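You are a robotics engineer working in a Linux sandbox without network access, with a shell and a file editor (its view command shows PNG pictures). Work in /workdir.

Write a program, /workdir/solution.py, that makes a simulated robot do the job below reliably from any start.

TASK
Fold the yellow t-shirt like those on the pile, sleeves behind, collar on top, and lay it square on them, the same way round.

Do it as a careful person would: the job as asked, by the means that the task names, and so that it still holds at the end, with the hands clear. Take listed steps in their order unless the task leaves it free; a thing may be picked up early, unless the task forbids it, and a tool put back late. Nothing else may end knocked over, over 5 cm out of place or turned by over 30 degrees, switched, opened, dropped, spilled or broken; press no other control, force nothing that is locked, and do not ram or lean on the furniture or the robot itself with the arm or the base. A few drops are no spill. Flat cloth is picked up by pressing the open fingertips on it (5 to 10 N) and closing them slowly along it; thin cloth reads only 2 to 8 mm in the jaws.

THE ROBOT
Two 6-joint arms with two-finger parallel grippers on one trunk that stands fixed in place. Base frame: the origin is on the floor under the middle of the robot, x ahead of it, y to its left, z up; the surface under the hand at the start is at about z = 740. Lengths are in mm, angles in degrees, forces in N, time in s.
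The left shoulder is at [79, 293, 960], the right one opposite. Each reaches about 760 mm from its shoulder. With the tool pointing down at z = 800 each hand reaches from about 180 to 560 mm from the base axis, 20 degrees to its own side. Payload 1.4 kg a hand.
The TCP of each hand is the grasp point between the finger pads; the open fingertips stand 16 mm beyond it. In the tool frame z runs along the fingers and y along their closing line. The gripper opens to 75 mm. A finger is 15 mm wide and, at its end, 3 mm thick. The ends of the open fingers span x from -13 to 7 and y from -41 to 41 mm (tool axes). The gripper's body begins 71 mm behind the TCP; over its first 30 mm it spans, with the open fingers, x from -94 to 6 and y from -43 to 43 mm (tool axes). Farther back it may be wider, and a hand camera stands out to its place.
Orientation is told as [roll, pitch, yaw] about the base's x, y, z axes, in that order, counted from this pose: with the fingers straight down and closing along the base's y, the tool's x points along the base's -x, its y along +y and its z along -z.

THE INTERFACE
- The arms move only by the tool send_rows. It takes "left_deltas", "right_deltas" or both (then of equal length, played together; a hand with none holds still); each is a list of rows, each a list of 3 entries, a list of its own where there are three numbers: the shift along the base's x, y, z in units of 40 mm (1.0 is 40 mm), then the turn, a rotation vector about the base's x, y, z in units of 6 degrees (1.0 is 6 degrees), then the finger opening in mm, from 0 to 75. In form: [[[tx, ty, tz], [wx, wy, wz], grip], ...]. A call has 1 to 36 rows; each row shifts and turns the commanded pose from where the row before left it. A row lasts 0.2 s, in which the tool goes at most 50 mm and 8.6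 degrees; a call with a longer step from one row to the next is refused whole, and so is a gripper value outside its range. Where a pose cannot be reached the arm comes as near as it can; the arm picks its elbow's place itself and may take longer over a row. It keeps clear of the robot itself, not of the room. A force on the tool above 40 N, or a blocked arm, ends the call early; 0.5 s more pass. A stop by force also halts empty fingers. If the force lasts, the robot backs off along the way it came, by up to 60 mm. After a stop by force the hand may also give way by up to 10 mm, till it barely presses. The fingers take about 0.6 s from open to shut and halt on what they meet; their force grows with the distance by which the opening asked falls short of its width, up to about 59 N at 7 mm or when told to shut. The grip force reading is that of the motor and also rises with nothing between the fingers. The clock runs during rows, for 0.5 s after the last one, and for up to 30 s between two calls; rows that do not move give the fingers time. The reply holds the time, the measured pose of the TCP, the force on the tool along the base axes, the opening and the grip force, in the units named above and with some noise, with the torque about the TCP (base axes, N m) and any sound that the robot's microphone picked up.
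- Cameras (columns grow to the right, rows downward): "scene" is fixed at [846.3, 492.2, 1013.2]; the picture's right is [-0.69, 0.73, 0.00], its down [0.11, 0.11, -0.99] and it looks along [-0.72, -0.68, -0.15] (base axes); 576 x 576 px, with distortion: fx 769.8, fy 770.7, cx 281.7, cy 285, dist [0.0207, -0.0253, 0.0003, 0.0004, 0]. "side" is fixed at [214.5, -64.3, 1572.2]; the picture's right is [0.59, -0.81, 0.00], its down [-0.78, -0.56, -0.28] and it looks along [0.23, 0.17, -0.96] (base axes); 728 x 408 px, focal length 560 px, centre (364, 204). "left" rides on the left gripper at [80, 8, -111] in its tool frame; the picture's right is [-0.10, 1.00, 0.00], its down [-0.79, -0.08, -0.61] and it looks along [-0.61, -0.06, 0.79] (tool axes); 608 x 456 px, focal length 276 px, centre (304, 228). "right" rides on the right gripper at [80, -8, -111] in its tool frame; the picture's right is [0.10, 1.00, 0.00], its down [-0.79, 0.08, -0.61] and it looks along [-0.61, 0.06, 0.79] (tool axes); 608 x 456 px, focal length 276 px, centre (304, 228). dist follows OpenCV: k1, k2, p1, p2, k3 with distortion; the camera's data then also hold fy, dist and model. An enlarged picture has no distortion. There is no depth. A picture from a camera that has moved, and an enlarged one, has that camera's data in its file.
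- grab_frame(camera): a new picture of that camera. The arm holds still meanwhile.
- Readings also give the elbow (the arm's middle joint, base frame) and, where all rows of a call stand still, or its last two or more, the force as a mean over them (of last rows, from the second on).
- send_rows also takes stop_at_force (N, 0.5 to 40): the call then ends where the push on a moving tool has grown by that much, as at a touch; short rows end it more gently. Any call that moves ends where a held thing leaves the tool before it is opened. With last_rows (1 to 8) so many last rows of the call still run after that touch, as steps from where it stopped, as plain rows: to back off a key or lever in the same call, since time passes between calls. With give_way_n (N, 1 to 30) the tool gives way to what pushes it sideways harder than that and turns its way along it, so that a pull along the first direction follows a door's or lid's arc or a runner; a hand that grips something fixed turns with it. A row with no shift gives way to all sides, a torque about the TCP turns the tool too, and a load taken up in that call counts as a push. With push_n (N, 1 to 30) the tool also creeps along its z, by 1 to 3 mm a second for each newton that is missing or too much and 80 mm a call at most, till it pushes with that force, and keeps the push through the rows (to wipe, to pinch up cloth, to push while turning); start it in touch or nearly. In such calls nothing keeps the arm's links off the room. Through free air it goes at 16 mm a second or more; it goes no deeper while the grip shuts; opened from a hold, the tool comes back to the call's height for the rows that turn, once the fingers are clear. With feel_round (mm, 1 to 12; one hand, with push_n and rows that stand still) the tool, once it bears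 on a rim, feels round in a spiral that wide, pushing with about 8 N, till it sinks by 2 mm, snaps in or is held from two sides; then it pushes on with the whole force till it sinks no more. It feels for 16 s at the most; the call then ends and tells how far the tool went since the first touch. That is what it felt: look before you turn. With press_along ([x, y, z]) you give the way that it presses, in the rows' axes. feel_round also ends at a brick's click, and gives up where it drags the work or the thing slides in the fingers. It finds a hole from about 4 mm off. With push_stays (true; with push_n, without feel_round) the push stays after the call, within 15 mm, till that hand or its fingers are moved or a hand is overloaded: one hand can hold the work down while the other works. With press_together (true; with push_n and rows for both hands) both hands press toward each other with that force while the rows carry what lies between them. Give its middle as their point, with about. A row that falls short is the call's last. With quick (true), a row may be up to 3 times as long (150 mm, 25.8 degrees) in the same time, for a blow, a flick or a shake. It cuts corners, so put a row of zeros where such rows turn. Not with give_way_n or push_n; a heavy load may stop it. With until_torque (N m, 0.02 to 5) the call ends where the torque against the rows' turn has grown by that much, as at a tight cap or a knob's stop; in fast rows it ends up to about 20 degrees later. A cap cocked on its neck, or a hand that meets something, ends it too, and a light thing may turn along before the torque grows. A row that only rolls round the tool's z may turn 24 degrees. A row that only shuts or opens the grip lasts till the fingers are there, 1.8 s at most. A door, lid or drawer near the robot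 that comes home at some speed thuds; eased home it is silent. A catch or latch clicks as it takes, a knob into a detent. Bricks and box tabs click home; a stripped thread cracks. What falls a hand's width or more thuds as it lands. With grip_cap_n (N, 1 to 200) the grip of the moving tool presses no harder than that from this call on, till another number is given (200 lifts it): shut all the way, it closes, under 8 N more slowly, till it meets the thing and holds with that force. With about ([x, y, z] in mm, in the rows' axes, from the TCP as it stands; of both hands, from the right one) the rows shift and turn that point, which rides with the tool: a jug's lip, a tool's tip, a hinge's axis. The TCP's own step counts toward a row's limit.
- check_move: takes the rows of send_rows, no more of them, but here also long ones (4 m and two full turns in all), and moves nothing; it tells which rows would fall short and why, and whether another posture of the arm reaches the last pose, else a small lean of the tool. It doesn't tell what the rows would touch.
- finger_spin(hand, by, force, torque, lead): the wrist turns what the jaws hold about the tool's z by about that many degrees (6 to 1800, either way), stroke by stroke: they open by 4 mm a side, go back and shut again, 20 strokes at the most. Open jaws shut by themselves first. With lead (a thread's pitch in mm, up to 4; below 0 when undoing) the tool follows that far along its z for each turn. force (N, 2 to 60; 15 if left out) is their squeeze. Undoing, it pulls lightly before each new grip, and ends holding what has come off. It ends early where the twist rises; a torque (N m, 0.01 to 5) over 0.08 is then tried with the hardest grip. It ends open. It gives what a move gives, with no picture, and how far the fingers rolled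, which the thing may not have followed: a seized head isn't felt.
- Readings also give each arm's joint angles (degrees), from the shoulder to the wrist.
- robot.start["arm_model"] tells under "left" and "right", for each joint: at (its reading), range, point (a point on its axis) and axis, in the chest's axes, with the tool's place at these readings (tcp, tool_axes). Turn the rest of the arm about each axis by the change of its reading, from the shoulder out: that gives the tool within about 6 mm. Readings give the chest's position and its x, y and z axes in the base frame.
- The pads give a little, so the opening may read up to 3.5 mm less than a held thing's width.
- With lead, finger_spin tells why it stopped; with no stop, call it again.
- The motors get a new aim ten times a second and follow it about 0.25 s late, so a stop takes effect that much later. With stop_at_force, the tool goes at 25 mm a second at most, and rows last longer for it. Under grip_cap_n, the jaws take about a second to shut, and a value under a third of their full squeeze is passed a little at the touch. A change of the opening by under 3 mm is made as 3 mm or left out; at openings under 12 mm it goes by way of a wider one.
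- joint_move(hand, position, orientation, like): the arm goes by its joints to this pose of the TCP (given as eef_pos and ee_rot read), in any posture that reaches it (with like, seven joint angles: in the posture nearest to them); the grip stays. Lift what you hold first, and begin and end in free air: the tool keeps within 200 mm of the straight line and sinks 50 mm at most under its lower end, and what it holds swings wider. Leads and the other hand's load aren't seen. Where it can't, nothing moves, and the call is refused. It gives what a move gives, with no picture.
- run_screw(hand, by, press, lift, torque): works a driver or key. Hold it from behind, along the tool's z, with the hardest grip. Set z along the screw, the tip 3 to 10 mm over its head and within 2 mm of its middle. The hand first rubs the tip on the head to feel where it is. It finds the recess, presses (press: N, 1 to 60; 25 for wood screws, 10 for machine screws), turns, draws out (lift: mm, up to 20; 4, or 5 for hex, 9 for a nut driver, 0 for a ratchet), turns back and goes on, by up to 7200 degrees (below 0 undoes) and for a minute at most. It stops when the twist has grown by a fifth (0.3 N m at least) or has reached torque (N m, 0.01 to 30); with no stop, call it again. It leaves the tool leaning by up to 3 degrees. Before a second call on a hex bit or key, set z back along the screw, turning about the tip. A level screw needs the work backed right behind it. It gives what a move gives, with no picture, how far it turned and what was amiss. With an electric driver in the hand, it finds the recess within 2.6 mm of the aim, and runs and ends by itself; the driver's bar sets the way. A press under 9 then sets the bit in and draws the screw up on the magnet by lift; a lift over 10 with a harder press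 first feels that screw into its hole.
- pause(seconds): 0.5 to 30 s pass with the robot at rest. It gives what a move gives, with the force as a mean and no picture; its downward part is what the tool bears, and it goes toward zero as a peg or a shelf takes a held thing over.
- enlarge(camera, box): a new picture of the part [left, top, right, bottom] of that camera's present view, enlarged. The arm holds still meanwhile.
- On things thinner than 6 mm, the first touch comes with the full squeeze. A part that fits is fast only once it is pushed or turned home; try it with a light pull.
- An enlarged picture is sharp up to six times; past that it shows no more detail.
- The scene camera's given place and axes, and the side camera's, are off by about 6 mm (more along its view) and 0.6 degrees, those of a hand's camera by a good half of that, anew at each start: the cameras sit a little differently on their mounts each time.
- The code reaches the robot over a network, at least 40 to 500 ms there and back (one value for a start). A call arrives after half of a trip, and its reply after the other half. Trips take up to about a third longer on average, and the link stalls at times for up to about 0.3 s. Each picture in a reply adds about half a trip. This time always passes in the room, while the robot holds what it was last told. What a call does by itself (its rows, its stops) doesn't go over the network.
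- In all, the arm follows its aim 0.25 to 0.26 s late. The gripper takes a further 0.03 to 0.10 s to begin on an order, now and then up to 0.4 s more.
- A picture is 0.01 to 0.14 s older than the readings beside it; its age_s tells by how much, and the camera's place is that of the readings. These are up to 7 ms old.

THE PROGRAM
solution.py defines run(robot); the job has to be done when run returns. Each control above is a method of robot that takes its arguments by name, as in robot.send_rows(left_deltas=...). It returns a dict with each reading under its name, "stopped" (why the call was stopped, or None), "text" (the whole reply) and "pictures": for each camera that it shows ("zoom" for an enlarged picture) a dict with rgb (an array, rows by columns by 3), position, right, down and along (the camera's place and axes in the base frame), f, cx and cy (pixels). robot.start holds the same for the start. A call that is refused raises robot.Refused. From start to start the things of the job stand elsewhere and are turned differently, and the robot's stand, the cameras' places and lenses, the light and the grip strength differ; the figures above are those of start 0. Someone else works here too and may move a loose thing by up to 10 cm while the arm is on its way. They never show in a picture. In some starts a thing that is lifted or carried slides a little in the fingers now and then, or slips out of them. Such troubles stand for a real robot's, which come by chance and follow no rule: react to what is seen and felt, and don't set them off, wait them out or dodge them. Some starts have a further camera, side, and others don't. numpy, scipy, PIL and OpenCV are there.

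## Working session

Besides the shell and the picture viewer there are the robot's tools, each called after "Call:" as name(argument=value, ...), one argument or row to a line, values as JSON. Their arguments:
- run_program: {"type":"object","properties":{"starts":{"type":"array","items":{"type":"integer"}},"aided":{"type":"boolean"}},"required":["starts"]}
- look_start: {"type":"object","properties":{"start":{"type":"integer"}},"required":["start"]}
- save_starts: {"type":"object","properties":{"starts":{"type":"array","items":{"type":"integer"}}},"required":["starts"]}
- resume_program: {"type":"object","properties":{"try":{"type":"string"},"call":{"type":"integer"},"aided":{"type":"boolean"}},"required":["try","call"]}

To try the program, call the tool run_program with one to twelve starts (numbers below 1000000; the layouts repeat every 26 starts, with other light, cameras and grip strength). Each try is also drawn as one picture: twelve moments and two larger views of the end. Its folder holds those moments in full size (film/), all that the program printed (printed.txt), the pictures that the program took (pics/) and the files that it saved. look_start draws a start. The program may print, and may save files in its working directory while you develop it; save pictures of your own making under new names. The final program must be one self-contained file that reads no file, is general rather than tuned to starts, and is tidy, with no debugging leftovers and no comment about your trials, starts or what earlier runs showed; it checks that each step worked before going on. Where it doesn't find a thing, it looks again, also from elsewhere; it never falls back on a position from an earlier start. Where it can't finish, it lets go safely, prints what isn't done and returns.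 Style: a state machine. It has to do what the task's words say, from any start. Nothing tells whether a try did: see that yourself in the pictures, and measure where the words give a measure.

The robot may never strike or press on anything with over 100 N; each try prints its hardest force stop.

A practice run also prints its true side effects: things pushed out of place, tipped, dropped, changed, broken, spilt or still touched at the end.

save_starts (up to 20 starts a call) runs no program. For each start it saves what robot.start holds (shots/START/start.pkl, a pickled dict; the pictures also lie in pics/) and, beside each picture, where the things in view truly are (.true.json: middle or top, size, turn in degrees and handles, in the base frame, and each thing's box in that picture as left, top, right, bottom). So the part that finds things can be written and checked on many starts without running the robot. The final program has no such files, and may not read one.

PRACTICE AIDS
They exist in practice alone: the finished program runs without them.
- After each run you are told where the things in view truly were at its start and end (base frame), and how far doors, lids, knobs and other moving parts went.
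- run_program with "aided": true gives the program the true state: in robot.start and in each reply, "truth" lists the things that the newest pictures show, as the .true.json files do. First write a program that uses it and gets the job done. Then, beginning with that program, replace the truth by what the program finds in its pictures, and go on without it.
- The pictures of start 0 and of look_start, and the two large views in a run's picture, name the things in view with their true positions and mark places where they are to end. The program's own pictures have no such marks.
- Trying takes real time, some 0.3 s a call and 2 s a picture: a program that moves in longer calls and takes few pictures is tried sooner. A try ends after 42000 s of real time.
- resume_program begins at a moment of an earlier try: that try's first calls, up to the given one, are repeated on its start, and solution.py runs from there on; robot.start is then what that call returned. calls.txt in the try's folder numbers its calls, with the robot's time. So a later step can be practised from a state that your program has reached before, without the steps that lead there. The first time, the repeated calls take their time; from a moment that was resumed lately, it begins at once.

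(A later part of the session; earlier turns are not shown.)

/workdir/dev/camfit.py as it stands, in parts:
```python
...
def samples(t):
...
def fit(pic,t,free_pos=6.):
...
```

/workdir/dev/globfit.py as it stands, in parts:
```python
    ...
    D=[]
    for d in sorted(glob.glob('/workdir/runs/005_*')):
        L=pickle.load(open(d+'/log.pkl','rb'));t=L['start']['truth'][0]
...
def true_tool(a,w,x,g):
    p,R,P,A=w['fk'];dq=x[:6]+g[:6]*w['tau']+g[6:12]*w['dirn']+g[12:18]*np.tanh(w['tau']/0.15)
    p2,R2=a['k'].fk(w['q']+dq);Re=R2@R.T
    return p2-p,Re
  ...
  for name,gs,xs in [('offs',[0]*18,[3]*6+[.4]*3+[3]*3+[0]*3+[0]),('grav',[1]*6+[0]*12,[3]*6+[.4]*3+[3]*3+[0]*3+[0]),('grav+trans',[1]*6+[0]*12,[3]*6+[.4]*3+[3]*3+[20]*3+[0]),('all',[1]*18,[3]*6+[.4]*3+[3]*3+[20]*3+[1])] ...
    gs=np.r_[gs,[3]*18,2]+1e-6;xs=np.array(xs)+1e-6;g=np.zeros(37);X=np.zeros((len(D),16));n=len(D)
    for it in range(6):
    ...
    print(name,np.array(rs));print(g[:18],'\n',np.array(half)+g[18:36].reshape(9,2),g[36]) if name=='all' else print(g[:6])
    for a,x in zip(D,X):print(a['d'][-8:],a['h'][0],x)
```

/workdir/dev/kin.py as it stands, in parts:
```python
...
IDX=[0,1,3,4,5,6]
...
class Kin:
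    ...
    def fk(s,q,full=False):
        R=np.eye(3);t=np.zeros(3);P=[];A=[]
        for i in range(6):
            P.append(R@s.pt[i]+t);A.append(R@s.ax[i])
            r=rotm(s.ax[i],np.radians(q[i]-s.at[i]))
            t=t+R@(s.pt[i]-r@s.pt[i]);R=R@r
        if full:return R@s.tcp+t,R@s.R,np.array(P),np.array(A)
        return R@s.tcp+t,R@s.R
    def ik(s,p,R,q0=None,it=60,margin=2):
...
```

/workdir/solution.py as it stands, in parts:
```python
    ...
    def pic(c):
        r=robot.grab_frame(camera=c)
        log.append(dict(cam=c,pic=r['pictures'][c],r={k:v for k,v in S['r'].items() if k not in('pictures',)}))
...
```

```bash
cd /workdir/dev; cat > fric.py <<'E'
import pickle,numpy as np,glob
from kin import *
np.set_printoptions(linewidth=220,formatter={'float':lambda v:'%5.1f'%v})
L=pickle.load(open('/workdir/runs/007_start1/log.pkl','rb'))
for m in L['moves']:
    for k in m['r']:
        if 'reach' in k: print(k,m['r'][k])
for d in ('007_start1','007_start8'):
  L=pickle.load(open(f'/workdir/runs/{d}/log.pkl','rb'))
  for h in ('left',):
    k=Kin(L['start'],h);qp=k.at
    for m in L['moves'][:33 if d[-1]=='1' else 12]:
        qc,_=k.ik(*m['cmd'][h],q0=qp,margin=0);qm=np.array(m['r'][h+'_joint angles'])[IDX]
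        print(h[0],m['n'],'dq',qc-qp,'err',qm-qc,np.array(m['r'][h+'_eef_pos'])-m['cmd'][h][0]);qp=qc
E
python3 fric.py
cat > tplfit.py <<'E'
import pickle,glob,numpy as np
from camfit import *
import camfit
# mean residual (mm, along the outward normal) per outline sample after a free fit of each picture
acc={}
for d in sorted(glob.glob('/workdir/runs/007_*')):
    L=pickle.load(open(d+'/log.pkl','rb'));t=L['start']['truth'][0]
    for e in L['log']:
        f=fit(e['pic'],t)
        if f is None or f[1]<230: continue
        x,n,_,M,P=f;pic=e['pic'];_,T=samples(t)
        R=Rot.from_rotvec(x[:3],degrees=True).as_matrix()@np.c_[pic['right'],pic['down'],pic['along']];pos=pic['position']+x[3:]
        ray=np.c_[(M[:,1]-pic['cx'])/pic['f'],(M[:,2]-pic['cy'])/pic['f'],np.ones(len(M))]@R.T
        X=pos+ray*((742-pos[2])/ray[:,2])[:,None];i=M[:,0].astype(int)
        for j,r in zip(i,((X-P[i])*np.cross([0,0,1],T[i])).sum(1)): acc.setdefault(j,[]).append(r)
c=np.array(t['own_corners']);h=(c[0]+c[1])/2;u=np.array(t['neck'])-h;u/=np.linalg.norm(u);v=np.array([-u[1],u[0],0])
print(' | '.join('%.0f %.0f: %.1f (%.1f)'%((P[j]-h)@u,(P[j]-h)@v,np.median(acc[j]),np.std(acc[j])) for j in sorted(acc)[::4]))
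E
python3 tplfit.py
```

```text
left hand out of reach, approached as far as the arm can row 1 (row 1: the arm would meet the robot's body; short by 6.0 mm and 0.0 degrees)
left hand out of reach, approached as far as the arm can row 1 (row 1: the arm would meet the robot's body; short by 7.0 mm and 0.0 degrees)
l 12 dq [ 10.3   5.0  -7.3   2.6  -0.8 -69.5] err [ -0.3  -0.9   1.1  -0.5   0.5   1.7] [ -3.0   3.2   0.1]
l 4 dq [  3.2  -9.0  29.7 -20.8  -0.0  23.2] err [ -0.2   1.1  -0.6   1.7   0.4  -1.4] [ -3.5   3.9  -1.7]
l 9 dq [  4.6  -5.1  10.7  -5.6  -0.0  64.6] err [ -0.5   0.7  -0.4   0.9   0.3  -2.8] [ -1.0   5.7  -1.0]
l 2 dq [ -2.7   0.8  12.3 -13.2   0.0  -2.7] err [  0.1  -0.2  -0.4   2.7   0.3   0.8] [ -7.4   2.3   3.8]
l 5 dq [ -4.4   7.0 -26.3  19.3  -0.0  25.6] err [  0.3  -1.7   2.2  -2.8   0.3  -2.3] [  0.6   1.0  -2.1]
l 5 dq [ -7.6  28.7 -43.0   9.3   0.5 -37.6] err [  0.2  -2.1   2.0  -2.2   0.0   2.8] [  2.3  -3.9   5.3]
l 3 dq [ -3.9   4.1  -6.6 -12.5   0.1  -4.0] err [  0.4  -1.0   0.5   2.3  -0.0   1.1] [-10.8  -4.0   4.9]
l 3 dq [  8.3  -3.0   8.2 -16.9   4.7   6.9] err [  0.0   1.6  -1.4   2.8  -1.3  -1.1] [ -7.4  -2.3 -10.6]
l 6 dq [  0.2  -0.3 -10.2  32.7  -8.7 -28.0] err [ -0.0   1.1   2.3  -2.7   0.8   2.1] [  1.1   0.7 -18.3]
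l 6 dq [  0.6 -19.7  32.5 -21.3   2.7 -38.2] err [ -0.2   1.5  -1.0   1.7  -0.8   1.6] [ -4.2  -0.5  -7.5]
l 8 dq [-19.0 -19.3   4.6  32.7   0.6  29.6] err [  0.2   0.9  -0.4  -1.9  -0.4  -1.5] [ 10.5   0.4  -3.7]
l 4 dq [  8.1   2.7  22.5 -25.2   0.0  28.1] err [ -0.4  -0.8  -0.5   2.4  -0.4  -2.8] [ -6.3   2.4   6.2]
l 1 dq [  0.0   1.1  -1.2   0.1  -0.0   0.0] err [ -0.3  -1.1   0.8   0.3  -0.4  -0.5] [ -4.2   0.2   1.4]
l 1 dq [ -0.0   1.0  -1.2   0.1   0.0  -0.0] err [ -0.3  -0.9   1.8   0.1  -0.4  -0.3] [ -9.5   0.3  -2.3]
l 1 dq [  0.0  -1.0   1.2  -0.1  -0.0   0.0] err [ -0.3   0.0   0.4   0.2  -0.4  -0.3] [ -3.4   0.3  -1.5]
l 1 dq [  0.0  -1.1   1.2  -0.1  -0.0   0.0] err [ -0.3   1.1  -0.7   0.4  -0.4  -0.3] [  1.1   0.4  -1.7]
l 1 dq [  0.0  -1.1   1.2  -0.1  -0.0   0.0] err [ -0.3   1.0  -0.6   0.4  -0.4  -0.3] [  0.7   0.0  -1.6]
l 1 dq [ -1.0  -0.0   0.0   0.0   0.0  -1.0] err [  0.4   1.1  -0.5   0.4  -0.4   0.6] [  0.4  -3.7  -2.0]
l 1 dq [ -1.0   0.0  -0.0   0.0  -0.0  -1.0] err [  0.5   0.9  -0.5   0.4  -0.4   1.1] [  0.1  -4.4  -2.0]
l 1 dq [  1.0  -0.0   0.0  -0.0  -0.0   1.0] err [ -0.2   1.0  -0.4   0.4  -0.4  -0.1] [  0.0  -0.2  -1.9]
l 1 dq [  1.0  -0.0   0.0  -0.0  -0.0   1.0] err [ -0.3   1.0  -0.4   0.4  -0.4  -0.5] [ -0.2   0.2  -1.7]
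l 1 dq [  1.0   0.0  -0.0   0.0   0.0   1.0] err [ -0.4   1.0  -0.4   0.4  -0.5  -0.6] [ -0.2   0.9  -1.7]
l 1 dq [  0.0  -0.4  -0.8   1.2   0.0   0.0] err [ -0.4   1.0   0.4  -0.7  -0.5  -0.5] [ -0.5   0.5  -6.1]
l 1 dq [  0.0  -0.3  -0.8   1.2   0.0   0.0] err [ -0.3   1.0   1.2  -1.1  -0.5  -0.4] [ -3.2   0.5  -8.8]
l 1 dq [  0.0  -0.3  -0.8   1.2   0.0   0.0] err [ -0.3   1.1   1.3  -1.1  -0.5  -0.4] [ -3.4   0.5  -9.4]
l 1 dq [ -0.0  -0.3  -0.9   1.2  -0.0   0.0] err [ -0.3   0.9   1.3  -1.0  -0.5  -0.4] [ -3.4   0.5  -9.1]
l 1 dq [  0.0   0.3   0.9  -1.1   0.0   0.0] err [ -0.3   0.7   0.3   0.3  -0.5  -0.4] [ -3.3   0.5  -3.7]
l 1 dq [  0.0   0.3   0.8  -1.2   0.0   0.0] err [ -0.3   0.4  -0.5   0.8  -0.5  -0.4] [ -0.9   0.5   0.7]
l 1 dq [ -0.0   0.3   0.8  -1.2  -0.0   0.0] err [ -0.2   0.1  -0.7   0.9  -0.5  -0.3] [  0.3   0.1   2.7]
l 1 dq [ -0.0   0.4   0.8  -1.2  -0.0   0.0] err [ -0.2  -0.3  -0.8   1.0  -0.5  -0.3] [  0.7   0.0   4.1]
l 5 dq [-23.3   9.3  15.8 -25.1  -0.0 -23.3] err [  0.8  -1.1  -0.7   2.7  -0.2   2.5] [ -1.0  -6.9   7.4]
l 2 dq [ -0.0   7.3   2.3  -9.7   0.0  -0.0] err [  0.7  -1.1  -0.5   2.3  -0.2   1.0] [ -1.1  -4.5   6.2]
l 1 dq [ -0.0   1.7   0.3  -2.0  -0.0  -0.0] err [  0.6  -1.0  -0.4   1.1  -0.2   1.0] [  3.0  -2.6   4.8]
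l 12 dq [ -4.2   5.0  -8.2   3.2  -0.4 -84.1] err [  0.2  -0.5   0.8  -0.5   0.3   2.5] [ -3.4  -0.3  -0.4]
l 4 dq [  3.1  -9.0  29.7 -20.7  -0.0  23.1] err [ -0.8   1.1  -0.8   2.4   0.2  -2.5] [ -4.4   6.9  -0.5]
l 9 dq [  4.5  -5.2  10.8  -5.6  -0.0  64.5] err [ -0.4   1.1  -0.9   0.9   0.1  -2.6] [  0.6   3.6  -0.6]
l 2 dq [ -2.8   0.9  12.3 -13.2   0.0  -2.8] err [  0.8  -0.1  -0.2   0.8   0.1   1.1] [ -3.0  -2.8   1.3]
l 5 dq [ -4.2   7.1 -26.4  19.3  -0.0  25.8] err [  0.8  -1.0   1.4  -2.2   0.2  -1.7] [  0.4  -2.7  -1.4]
l 5 dq [ -7.4  28.7 -42.9   9.2   0.4 -37.4] err [  0.2  -0.6   0.3  -1.7  -0.0   2.4] [  6.4  -4.3   2.0]
l 3 dq [ -3.9   4.2  -6.7 -12.5  -0.0  -4.0] err [  0.4  -1.1   0.9   1.2  -0.1   0.9] [ -8.5  -4.5   3.6]
l 3 dq [  8.3  -3.2   8.5 -17.0   4.6   6.9] err [  0.1   1.7  -0.3   2.1  -1.1  -0.7] [ -9.5  -1.9 -16.0]
l 6 dq [  0.2  -0.3 -10.1  32.7  -8.5 -28.1] err [  0.0   0.7   1.6  -1.6   0.4   1.2] [ -0.7   0.1 -12.4]
l 6 dq [  0.5 -19.6  32.2 -21.2   2.6 -38.3] err [ -0.1   1.5  -1.1   1.9  -0.6   2.5] [ -5.7  -0.8  -7.8]
l 8 dq [-19.3 -19.0   4.1  32.8   0.8  29.3] err [  0.3   0.9  -0.6  -1.9  -0.0  -1.4] [ 11.0   1.8  -2.7]
l 4 dq [  9.1   2.5  22.6 -25.2  -0.0  29.1] err [ -0.4  -1.2  -0.3   2.5  -0.1  -2.6] [ -7.4   3.5   7.5]
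6 166: -0.2 (0.7) | 22 166: -0.1 (0.5) | 38 166: 0.0 (0.3) | 54 166: -0.0 (0.3) | 70 166: -0.1 (0.3) | 86 166: 0.0 (0.2) | 102 166: -0.2 (0.2) | 118 166: -0.2 (0.3) | 134 166: -0.2 (0.7) | 150 166: -0.3 (0.6) | 166 166: -0.3 (0.5) | 182 166: -0.3 (0.6) | 198 166: -0.4 (0.7) | 214 166: -0.3 (0.7) | 230 166: -0.3 (0.8) | 246 166: -0.4 (0.9) | 257 176: -0.9 (1.7) | 252 191: 0.8 (1.9) | 261 210: 3.5 (1.8) | 274 218: 2.2 (1.6) | 288 227: 1.7 (1.5) | 301 236: 1.6 (1.3) | 314 245: 1.4 (1.3) | 328 253: 0.9 (1.2) | 345 248: 1.6 (1.8) | 353 234: 2.5 (1.8) | 361 220: 2.2 (1.8) | 370 207: 2.4 (1.4) | 378 193: 2.0 (2.3) | 386 179: 1.3 (1.8) | 394 165: 1.5 (1.5) | 402 152: 0.7 (1.9) | 412 130: 0.1 (0.9) | 418 116: -0.2 (0.8) | 424 101: -0.5 (1.0) | 431 86: -0.7 (1.3) | 437 71: -0.7 (2.3) | 436 -75: -0.9 (0.9) | 429 -90: -0.8 (0.6) | 423 -104: -0.3 (0.9) | 417 -119: -0.2 (1.3) | 411 -134: 0.0 (0.9) | 400 -156: 0.9 (1.1) | 392 -169: 2.1 (1.3) | 384 -183: 2.1 (2.1) | 375 -197: 2.4 (1.4) | 367 -211: 2.8 (2.2) | 359 -224: 2.9 (2.4) | 351 -238: 3.1 (2.3) | 343 -252: 1.9 (2.6) | 326 -252: 0.8 (1.2) | 313 -244: 1.0 (1.1) | 299 -235: 1.4 (2.1) | 286 -226: 1.5 (1.8) | 273 -217: 2.1 (1.3) | 259 -209: 2.4 (1.9) | 253 -189: 0.7 (2.5) | 258 -173: -1.3 (1.8) | 242 -166: -0.3 (0.9) | 226 -166: -0.3 (0.8) | 210 -166: -0.4 (0.7) | 194 -166: -0.3 (0.7) | 178 -166: -0.2 (0.5) | 162 -166: -0.2 (0.5) | 146 -166: -0.2 (0.7) | 130 -166: -0.0 (0.8) | 114 -166: -0.2 (0.3) | 98 -166: -0.1 (0.2) | 82 -166: 0.0 (0.3) | 66 -166: -0.2 (0.3) | 50 -166: 0.0 (0.3) | 34 -166: -0.2 (0.4) | 18 -166: -0.3 (0.9) | 0 -160: 0.0 (0.6) | -0 -144: -0.0 (0.4) | 0 -128: -0.0 (0.3) | -0 -112: -0.0 (0.3) | 0 -96: -0.0 (0.3) | -0 -80: -0.0 (0.3) | 0 -64: -0.0 (0.2) | -0 -48: -0.0 (0.2) | 0 -33: -0.1 (0.1) | -0 -16: -0.0 (0.1) | 0 -1: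 -0.0 (0.1) | -0 16: 0.0 (0.1) | -0 32: -0.0 (0.2) | -0 48: -0.0 (0.2) | -0 64: -0.1 (0.2) | -0 80: -0.0 (0.2) | -0 96: -0.0 (0.2) | -0 112: 0.0 (0.2) | 0 128: 0.1 (0.4) | 0 144: 0.1 (0.3) | 0 160: -0.0 (0.6)
```

```bash
cd /workdir/dev; sed -i 's/^half=.*/half=[(0,166.5),(260,166),(247,204),(339,262),(405,149),(441,62),(450,55),(438,30),(434,0)]/' camfit.py; sed -i "s#runs/005_\*#runs/007_*#; s/ or i==9//" globfit.py; rm gf.pkl; python3 - <<'E'
import re
s=open('/workdir/dev/globfit.py').read()
s=re.sub(r"for name,gs,xs in \[.*\]:","for name,gs,xs in [('offs',[0]*18,[3]*6+[.4]*3+[3]*3+[0]*3+[0]),('trans',[0]*18,[3]*6+[.4]*3+[3]*3+[20]*3+[0]),('all',[1]*18,[3]*6+[.4]*3+[3]*3+[0]*3+[0]),('all',[1]*18,[3]*6+[.4]*3+[3]*3+[20]*3+[0])]:",s)
s=s.replace("gs=np.r_[gs,[3]*18,2]","gs=np.r_[gs,[0.3,0.3],[1]*16,2]").replace("for a,x in zip(D,X):print(a['d'][-8:],a['h'][0],x)","for a,x in list(zip(D,X))[:8]:print(a['d'][-8:],a['h'][0],x,'start tcp err',true_tool(a,a['V'][0],x,g)[0]+x[12:15])")
open('/workdir/dev/globfit.py','w').write(s)
E
time python3 globfit.py
```

```text
offs [ 0.61  0.76  1.01  1.09  0.94  0.57  0.89  0.60  0.66  0.76  0.54  0.65  0.78  0.77  0.89  0.75]
[ 0.00  0.00  0.00  0.00  0.00  0.00]
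7_start1 l [-0.23 -0.02  1.61 -2.58 -1.17 -2.05  0.12 -0.56  0.14 -2.30 -2.65 -4.17  0.00  0.00  0.00  0.00] start tcp err [ 3.89 -0.81 -7.68]
7_start1 r [-0.54  0.33  0.05  0.73  0.06  2.71  0.08 -0.24  0.03 -0.56 -1.59 -2.32  0.00  0.00  0.00  0.00] start tcp err [ 0.55 -2.35 -1.67]
_start13 l [ 0.61  2.13 -1.39  2.22  2.45 -0.43  0.25 -0.32  0.04 -6.27 -1.74 -1.09  0.00  0.00  0.00  0.00] start tcp err [-2.02  5.11 -4.22]
_start13 r [-0.88  1.33 -0.97  1.81 -1.28 -2.09 -0.20  0.39 -0.24 -2.40  0.59 -4.46  0.00  0.00  0.00  0.00] start tcp err [-1.60 -4.62 -1.91]
_start20 l [ 0.80  1.35 -1.42  1.61  2.86 -0.37  0.18 -0.16 -0.08 -2.62  1.28  0.22  0.00  0.00  0.00  0.00] start tcp err [ 1.46  4.38 -0.90]
_start20 r [ 0.21  0.07  1.04 -2.92 -1.20 -2.60  0.37 -0.36  0.09  1.81 -4.08 -7.64  0.00  0.00  0.00  0.00] start tcp err [ 3.08  6.64 -5.30]
_start23 l [ 0.70 -0.22  1.24 -2.84  0.59 -1.80 -0.21 -0.66  0.02  2.41 -1.54 -8.19  0.00  0.00  0.00  0.00] start tcp err [ 2.48 -4.68 -5.24]
_start23 r [ 0.46  1.02 -1.29  0.82  1.06  0.11 -0.04 -0.20  0.14  1.90 -1.23 -6.31  0.00  0.00  0.00  0.00] start tcp err [ 2.38 -0.59  0.45]
trans [ 0.61  0.54  0.75  0.64  0.60  0.56  0.86  0.55  0.56  0.64  0.47  0.45  0.66  0.62  0.68  0.48]
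[ 0.00  0.00  0.00  0.00  0.00  0.00]
7_start1 l [-0.31  0.04  1.80 -2.81 -1.13 -2.07  0.09 -0.52  0.16 -2.17 -2.85 -1.06  0.26 -0.11 -0.17  0.00] start tcp err [ 4.36 -0.39 -8.97]
7_start1 r [-0.15 -0.66  1.27  0.75  0.02  2.86  0.10 -0.43  0.11  3.38 -0.66 -4.94  9.73  1.01 -8.51  0.00] start tcp err [ 4.77 -3.53 -9.27]
_start13 l [ 0.70  0.56  0.96  2.62  2.76 -0.50  0.34 -1.00 -0.02  1.42 -2.15  0.70 19.78 -6.27 -1.87  0.00] start tcp err [ 6.42  3.30 -6.12]
_start13 r [-0.12  0.00  0.25  2.48 -1.36 -2.03 -0.19 -0.17 -0.01  3.90  1.49 -7.67 15.45  0.19 -12.06  0.00] start tcp err [ 4.42 -5.42 -10.52]
_start20 l [ 0.61  0.01  0.65  1.36  3.00 -0.67  0.34 -0.38 -0.10  0.95  2.06 -4.79 11.20 -5.58 -8.19  0.00] start tcp err [ 6.80  3.91 -10.56]
_start20 r [-0.27 -0.00  0.81 -2.79 -1.08 -2.90  0.32 -0.35  0.10  1.03 -5.39 -4.56 -4.11  3.05 -3.76  0.00] start tcp err [ 1.28  7.80 -7.83]
_start23 l [ 0.17 -0.50  2.20 -3.31  0.67 -2.17 -0.12 -0.70  0.03  3.70  0.09 -6.03  0.42 -5.88  0.50  0.00] start tcp err [ 3.95 -6.48 -7.22]
_start23 r [ 0.30  0.52 -0.42  0.54  1.27 -0.05 -0.11 -0.37  0.18  3.16 -1.54 -7.06  3.15  2.77 -5.04  0.00] start tcp err [ 2.79  0.57 -5.57]
all [ 0.43  0.55  0.79  0.76  0.52  0.55  0.74  0.45  0.52  1.05  0.52  0.47  0.54  0.49  0.49  0.70]
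[ 0.00  0.03 -0.11  0.40 -0.03 -0.11 -0.20 -0.05 -0.02 -0.15 -0.07 -0.19  0.00  0.11 -0.04 -0.12  1.02 -0.72] 
 [[ 0.10 166.61]
 [262.21 167.14]
 [246.39 204.61]
 [341.34 264.34]
 [405.57 152.16]
 [440.60 61.92]
 [450.00 55.00]
 [438.00 30.00]
 [434.00  0.00]] 3.8286711153323543
7_start1 l [-0.32 -0.56  1.66 -2.08 -1.01 -2.12  0.16 -0.36  0.15 -2.33 -2.90 -0.29  0.00  0.00  0.00  0.00] start tcp err [ 4.11  0.06 -4.29]
7_start1 r [-0.48 -0.34  0.18  1.07  0.31  2.82  0.05  0.14  0.03  0.21 -1.20  1.48  0.00  0.00  0.00  0.00] start tcp err [ 1.47 -2.71  1.79]
_start13 l [ 0.65  1.27 -1.55  3.04  2.60 -0.19  0.39 -0.01  0.19 -5.96 -1.35  5.98  0.00  0.00  0.00  0.00] start tcp err [-1.79  5.30  1.72]
_start13 r [-0.67  0.66 -0.89  2.29 -0.91 -1.84 -0.35  0.78 -0.33 -2.49 -0.67 -0.50  0.00  0.00  0.00  0.00] start tcp err [-1.24 -4.66  1.77]
_start20 l [ 0.83  0.78 -1.01  1.63  3.00 -0.29  0.15  0.29 -0.05 -2.89  1.34  1.42  0.00  0.00  0.00  0.00] start tcp err [ 2.09  4.80  0.81]
_start20 r [ 0.17 -0.46  0.96 -2.38 -1.24 -2.62  0.60 -0.12  0.13  2.90 -3.35 -3.24  0.00  0.00  0.00  0.00] start tcp err [ 3.76  6.39 -1.47]
_start23 l [ 0.56 -1.15  1.78 -2.62  0.59 -1.87 -0.20 -0.35  0.03  2.51 -1.22 -3.89  0.00  0.00  0.00  0.00] start tcp err [ 3.03 -3.38 -1.75]
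_start23 r [ 0.29  0.36 -1.30  1.57  1.00 -0.01  0.16  0.05  0.13  1.16 -0.38 -1.69  0.00  0.00  0.00  0.00] start tcp err [ 2.02 -1.46  4.79]
all [ 0.39  0.36  0.37  0.51  0.37  0.38  0.72  0.39  0.38  0.43  0.36  0.35  0.43  0.42  0.45  0.41]
[ 0.00  0.12 -0.19  0.38 -0.10 -0.03 -0.19 -0.08 -0.03 -0.15 -0.10 -0.20  0.00 -1.00  0.86 -0.20  0.28 -0.19] 
 [[ 0.07 166.67]
 [262.39 167.19]
 [246.55 204.55]
 [341.49 264.49]
 [405.50 152.51]
 [440.55 61.94]
 [450.00 55.00]
 [438.00 30.00]
 [434.00  0.00]] 0.8529771520722461
7_start1 l [-0.68 -0.71  1.34 -1.81 -1.33 -2.35 -0.06 -0.13  0.20 -5.00 -3.29  4.24 -1.73 -0.37 -1.02  0.00] start tcp err [ 0.51  0.97 -2.62]
7_start1 r [-0.27 -1.10  0.68  1.43  0.12  2.83  0.17 -0.02  0.11  0.77 -0.20 -0.20  6.39  0.43 -7.87  0.00] start tcp err [ 2.24 -4.99 -2.88]
_start13 l [ 0.47 -0.55  0.74  3.56  2.51 -0.60  0.26 -0.52  0.14 -1.56 -2.16  4.28 19.23 -5.39 -5.55  0.00] start tcp err [ 4.00  5.41 -1.88]
_start13 r [-0.15 -0.35 -0.51  3.17 -1.26 -1.77 -0.09  0.40 -0.19  0.06  1.65 -2.16 11.29 -1.75 -10.29  0.00] start tcp err [ 1.37 -7.08 -2.97]
_start20 l [ 0.46 -0.47  0.51  1.78  2.98 -0.73  0.22  0.05 -0.10 -1.52  2.20 -2.62  9.58 -6.05 -8.47  0.00] start tcp err [ 4.26  4.89 -6.56]
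_start20 r [-0.55 -0.59  0.48 -2.10 -1.19 -3.07  0.58 -0.02  0.07 -1.16 -5.24 -1.19 -6.48  4.00 -5.09  0.00] start tcp err [-1.32  6.77 -3.21]
_start23 l [ 0.31 -1.08  1.73 -2.65  0.71 -1.98 -0.15 -0.22  0.05  0.29 -0.50 -0.83 -2.00 -2.73  0.79  0.00] start tcp err [ 1.06 -3.86 -0.68]
_start23 r [ 0.04 -0.04 -1.02  1.56  1.11 -0.19  0.09  0.05  0.13 -0.41 -1.18 -1.60  0.43  2.65 -4.84  0.00] start tcp err [-0.87 -0.54  1.44]
real	0m35.205s
user	0m57.411s
sys	0m0.356s
```

```bash
cd /workdir/dev; cat > stiff.py <<'E'
import pickle,numpy as np,glob
from kin import *
np.set_printoptions(linewidth=220,formatter={'float':lambda v:'%6.2f'%v})
allE=[];allT=[];allD=[]
for d in sorted(glob.glob('/workdir/runs/007_*')):
  L=pickle.load(open(d+'/log.pkl','rb'))
  for h in ('left','right'):
    k=Kin(L['start'],h);qp=k.at;Es=[];Ts=[];Ds=[]
    for m in L['moves']:
        if any('reach' in a for a in m['r']):break
        qc,_=k.ik(*m['cmd'][h],q0=qp,margin=0);qm=np.array(m['r'][h+'_joint angles'])[IDX]
        p,R,P,A=k.fk(qm,True);F=np.array(m['r'][h+'_ft_force']);T=np.array(m['r'][h+'_wrist_torque'])
        tau=np.cross(A,p-P)@F/1000+A@T
        if m['n']==1: Es.append(qc-qm);Ts.append(-tau)
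        Ds.append((qc-qp,qc-qm,np.full(6,m['n'])));qp=qc
    Es=np.array(Es);Ts=np.array(Ts)
    f=np.array([np.polyfit(Ts[:,j],Es[:,j],1) for j in range(6)])
    print(d[-8:],h[0],'deg/Nm',f[:,0],'bias',f[:,1],'res',np.std(Es-Ts*f[:,0]-f[:,1],0),'range',np.percentile(Es,4,axis=0),np.percentile(Es,96,axis=0))
    allE.append(Es);allT.append(Ts)
Es=np.concatenate(allE);Ts=np.concatenate(allT)
print([np.polyfit(Es[:,j],Ts[:,j],1) for j in range(6)])
E
python3 stiff.py
```

```text
7_start1 l deg/Nm [  1.25   0.90   1.08   0.36  -0.23   8.57] bias [  0.09  -0.50  -0.49  -0.37   0.41  -0.21] res [  0.23   0.80   0.43   0.74   0.08   0.29] range [ -0.53  -1.07  -1.44  -1.35   0.19  -0.99] [  0.45   1.30   0.74   1.07   0.50   0.57]
7_start1 r deg/Nm [  0.77  -0.43   1.17  -0.53   0.01   6.92] bias [ -0.32  -0.75  -0.06  -0.23  -0.59  -0.10] res [  0.20   0.49   0.21   0.47   0.02   0.37] range [ -0.57  -1.18  -1.05  -0.86  -0.60  -0.94] [  0.23   0.45   1.14   0.69  -0.57   0.59]
_start13 l deg/Nm [  1.33   0.63   0.93   0.05  -0.41   8.10] bias [  0.10  -0.41  -0.26  -0.28   0.20  -0.04] res [  0.18   0.77   0.38   0.63   0.11   0.28] range [ -0.37  -1.02  -1.28  -0.98  -0.10  -0.55] [  0.32   1.17   0.76   0.97   0.30   0.69]
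_start13 r deg/Nm [  1.58  -0.55   0.98  -0.39  -0.09  12.37] bias [ -0.03  -0.56  -0.23  -0.23  -0.39   0.66] res [  0.20   0.45   0.39   0.50   0.02   0.29] range [ -0.43  -1.02  -1.16  -0.94  -0.40  -0.52] [  0.54   0.44   0.91   0.71  -0.37   1.09]
_start20 l deg/Nm [  0.75   0.82   1.04   0.18  -0.22   7.68] bias [  0.14  -0.68  -0.02  -0.54  -0.37   0.15] res [  0.25   0.88   0.38   0.72   0.04   0.25] range [ -0.40  -1.42  -1.11  -1.26  -0.40  -0.53] [  0.39   1.24   1.13   0.94  -0.30   0.96]
_start20 r deg/Nm [  0.58  -0.29   1.29  -0.30   0.00   7.20] bias [  0.07  -0.56  -0.13  -0.27  -0.20   0.39] res [  0.22   0.51   0.30   0.49   0.00   0.35] range [ -0.20  -1.08  -1.10  -0.89  -0.20  -0.39] [  0.55   0.81   1.13   0.65  -0.20   1.15]
_start23 l deg/Nm [  0.96   0.84   1.03   0.12  -0.09   7.61] bias [ -0.09  -0.48  -0.15  -0.44  -0.53   0.12] res [  0.24   0.77   0.28   0.74   0.06   0.27] range [ -0.50  -1.14  -1.29  -1.37  -0.70  -0.52] [  0.26   1.21   0.92   0.98  -0.50   0.83]
_start23 r deg/Nm [  1.04  -0.77   1.06  -0.40   0.00   6.00] bias [ -0.09  -0.64  -0.16  -0.36  -0.10   0.24] res [  0.28   0.60   0.33   0.55   0.00   0.30] range [ -0.64  -1.19  -1.13  -1.10  -0.10  -0.56] [  0.36   0.99   1.09   0.70  -0.09   0.83]
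_start24 l deg/Nm [  1.45   1.43   1.16   0.95  -0.08   6.45] bias [  0.27  -0.52  -0.24  -0.77   0.35   0.16] res [  0.17   0.70   0.39   0.95   0.11   0.17] range [ -0.22  -1.03  -1.23  -2.53   0.09  -0.43] [  0.61   2.17   1.08   0.78   0.40   0.81]
_start24 r deg/Nm [  1.29  -0.55   0.98  -0.32   0.01   9.38] bias [ -0.19  -0.80   0.02  -0.54  -0.60   0.06] res [  0.23   0.41   0.38   0.57   0.00   0.36] range [ -0.62  -1.30  -0.98  -1.23  -0.61  -0.95] [  0.47   0.26   1.06   0.61  -0.60   0.76]
7_start3 l deg/Nm [  1.87   1.06   0.89   0.39  -0.30   5.74] bias [  0.18  -0.75   0.08  -0.71  -0.38   0.30] res [  0.26   0.86   0.32   0.64   0.08   0.27] range [ -0.32  -1.36  -0.60  -1.67  -0.60  -0.47] [  0.64   1.32   1.25   0.55  -0.30   0.94]
7_start3 r deg/Nm [  0.51  -0.25   1.08  -0.46   0.00   9.47] bias [  0.08  -0.61  -0.23  -0.21  -0.20   0.43] res [  0.26   0.65   0.26   0.56   0.00   0.34] range [ -0.20  -1.18  -1.25  -0.96  -0.20  -0.50] [  0.67   1.15   0.95   0.96  -0.20   1.26]
7_start7 l deg/Nm [  1.32   1.24   1.04   0.88  -0.28   5.52] bias [  0.01  -0.36  -0.25  -0.69  -0.66   0.33] res [  0.20   0.82   0.51   0.91   0.03   0.37] range [ -0.55  -0.98  -1.36  -2.25  -0.70  -0.49] [  0.36   1.90   1.08   0.95  -0.60   0.89]
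7_start7 r deg/Nm [  0.84  -0.38   0.99  -0.62   0.01   7.40] bias [ -0.09  -0.68  -0.29  -0.07  -0.30   0.08] res [  0.26   0.56   0.33   0.56   0.00   0.28] range [ -0.36  -1.19  -1.02  -1.04  -0.30  -0.65] [  0.61   0.84   1.04   0.95  -0.30   1.01]
7_start8 l deg/Nm [  0.69   0.72   1.06   0.42   0.29   6.09] bias [  0.08  -0.31  -0.27  -0.23   0.10   0.19] res [  0.21   0.72   0.41   0.67   0.09   0.25] range [ -0.41  -0.92  -1.43  -1.16  -0.20  -0.43] [  0.33   1.29   0.90   0.99   0.11   0.82]
7_start8 r deg/Nm [  1.02  -0.58   1.15  -0.46  -0.04   6.45] bias [ -0.27  -0.90  -0.23  -0.10  -0.61   0.01] res [  0.16   0.51   0.37   0.63   0.03   0.21] range [ -0.61  -1.44  -1.27  -0.77  -0.70  -0.76] [  0.13   0.23   0.97   1.19  -0.60   0.51]
[array([  0.28,  -0.01]), array([  0.19,   0.20]), array([  0.72,   0.23]), array([  0.02,   0.27]), array([ -0.07,  -0.03]), array([  0.09,  -0.01])]
```

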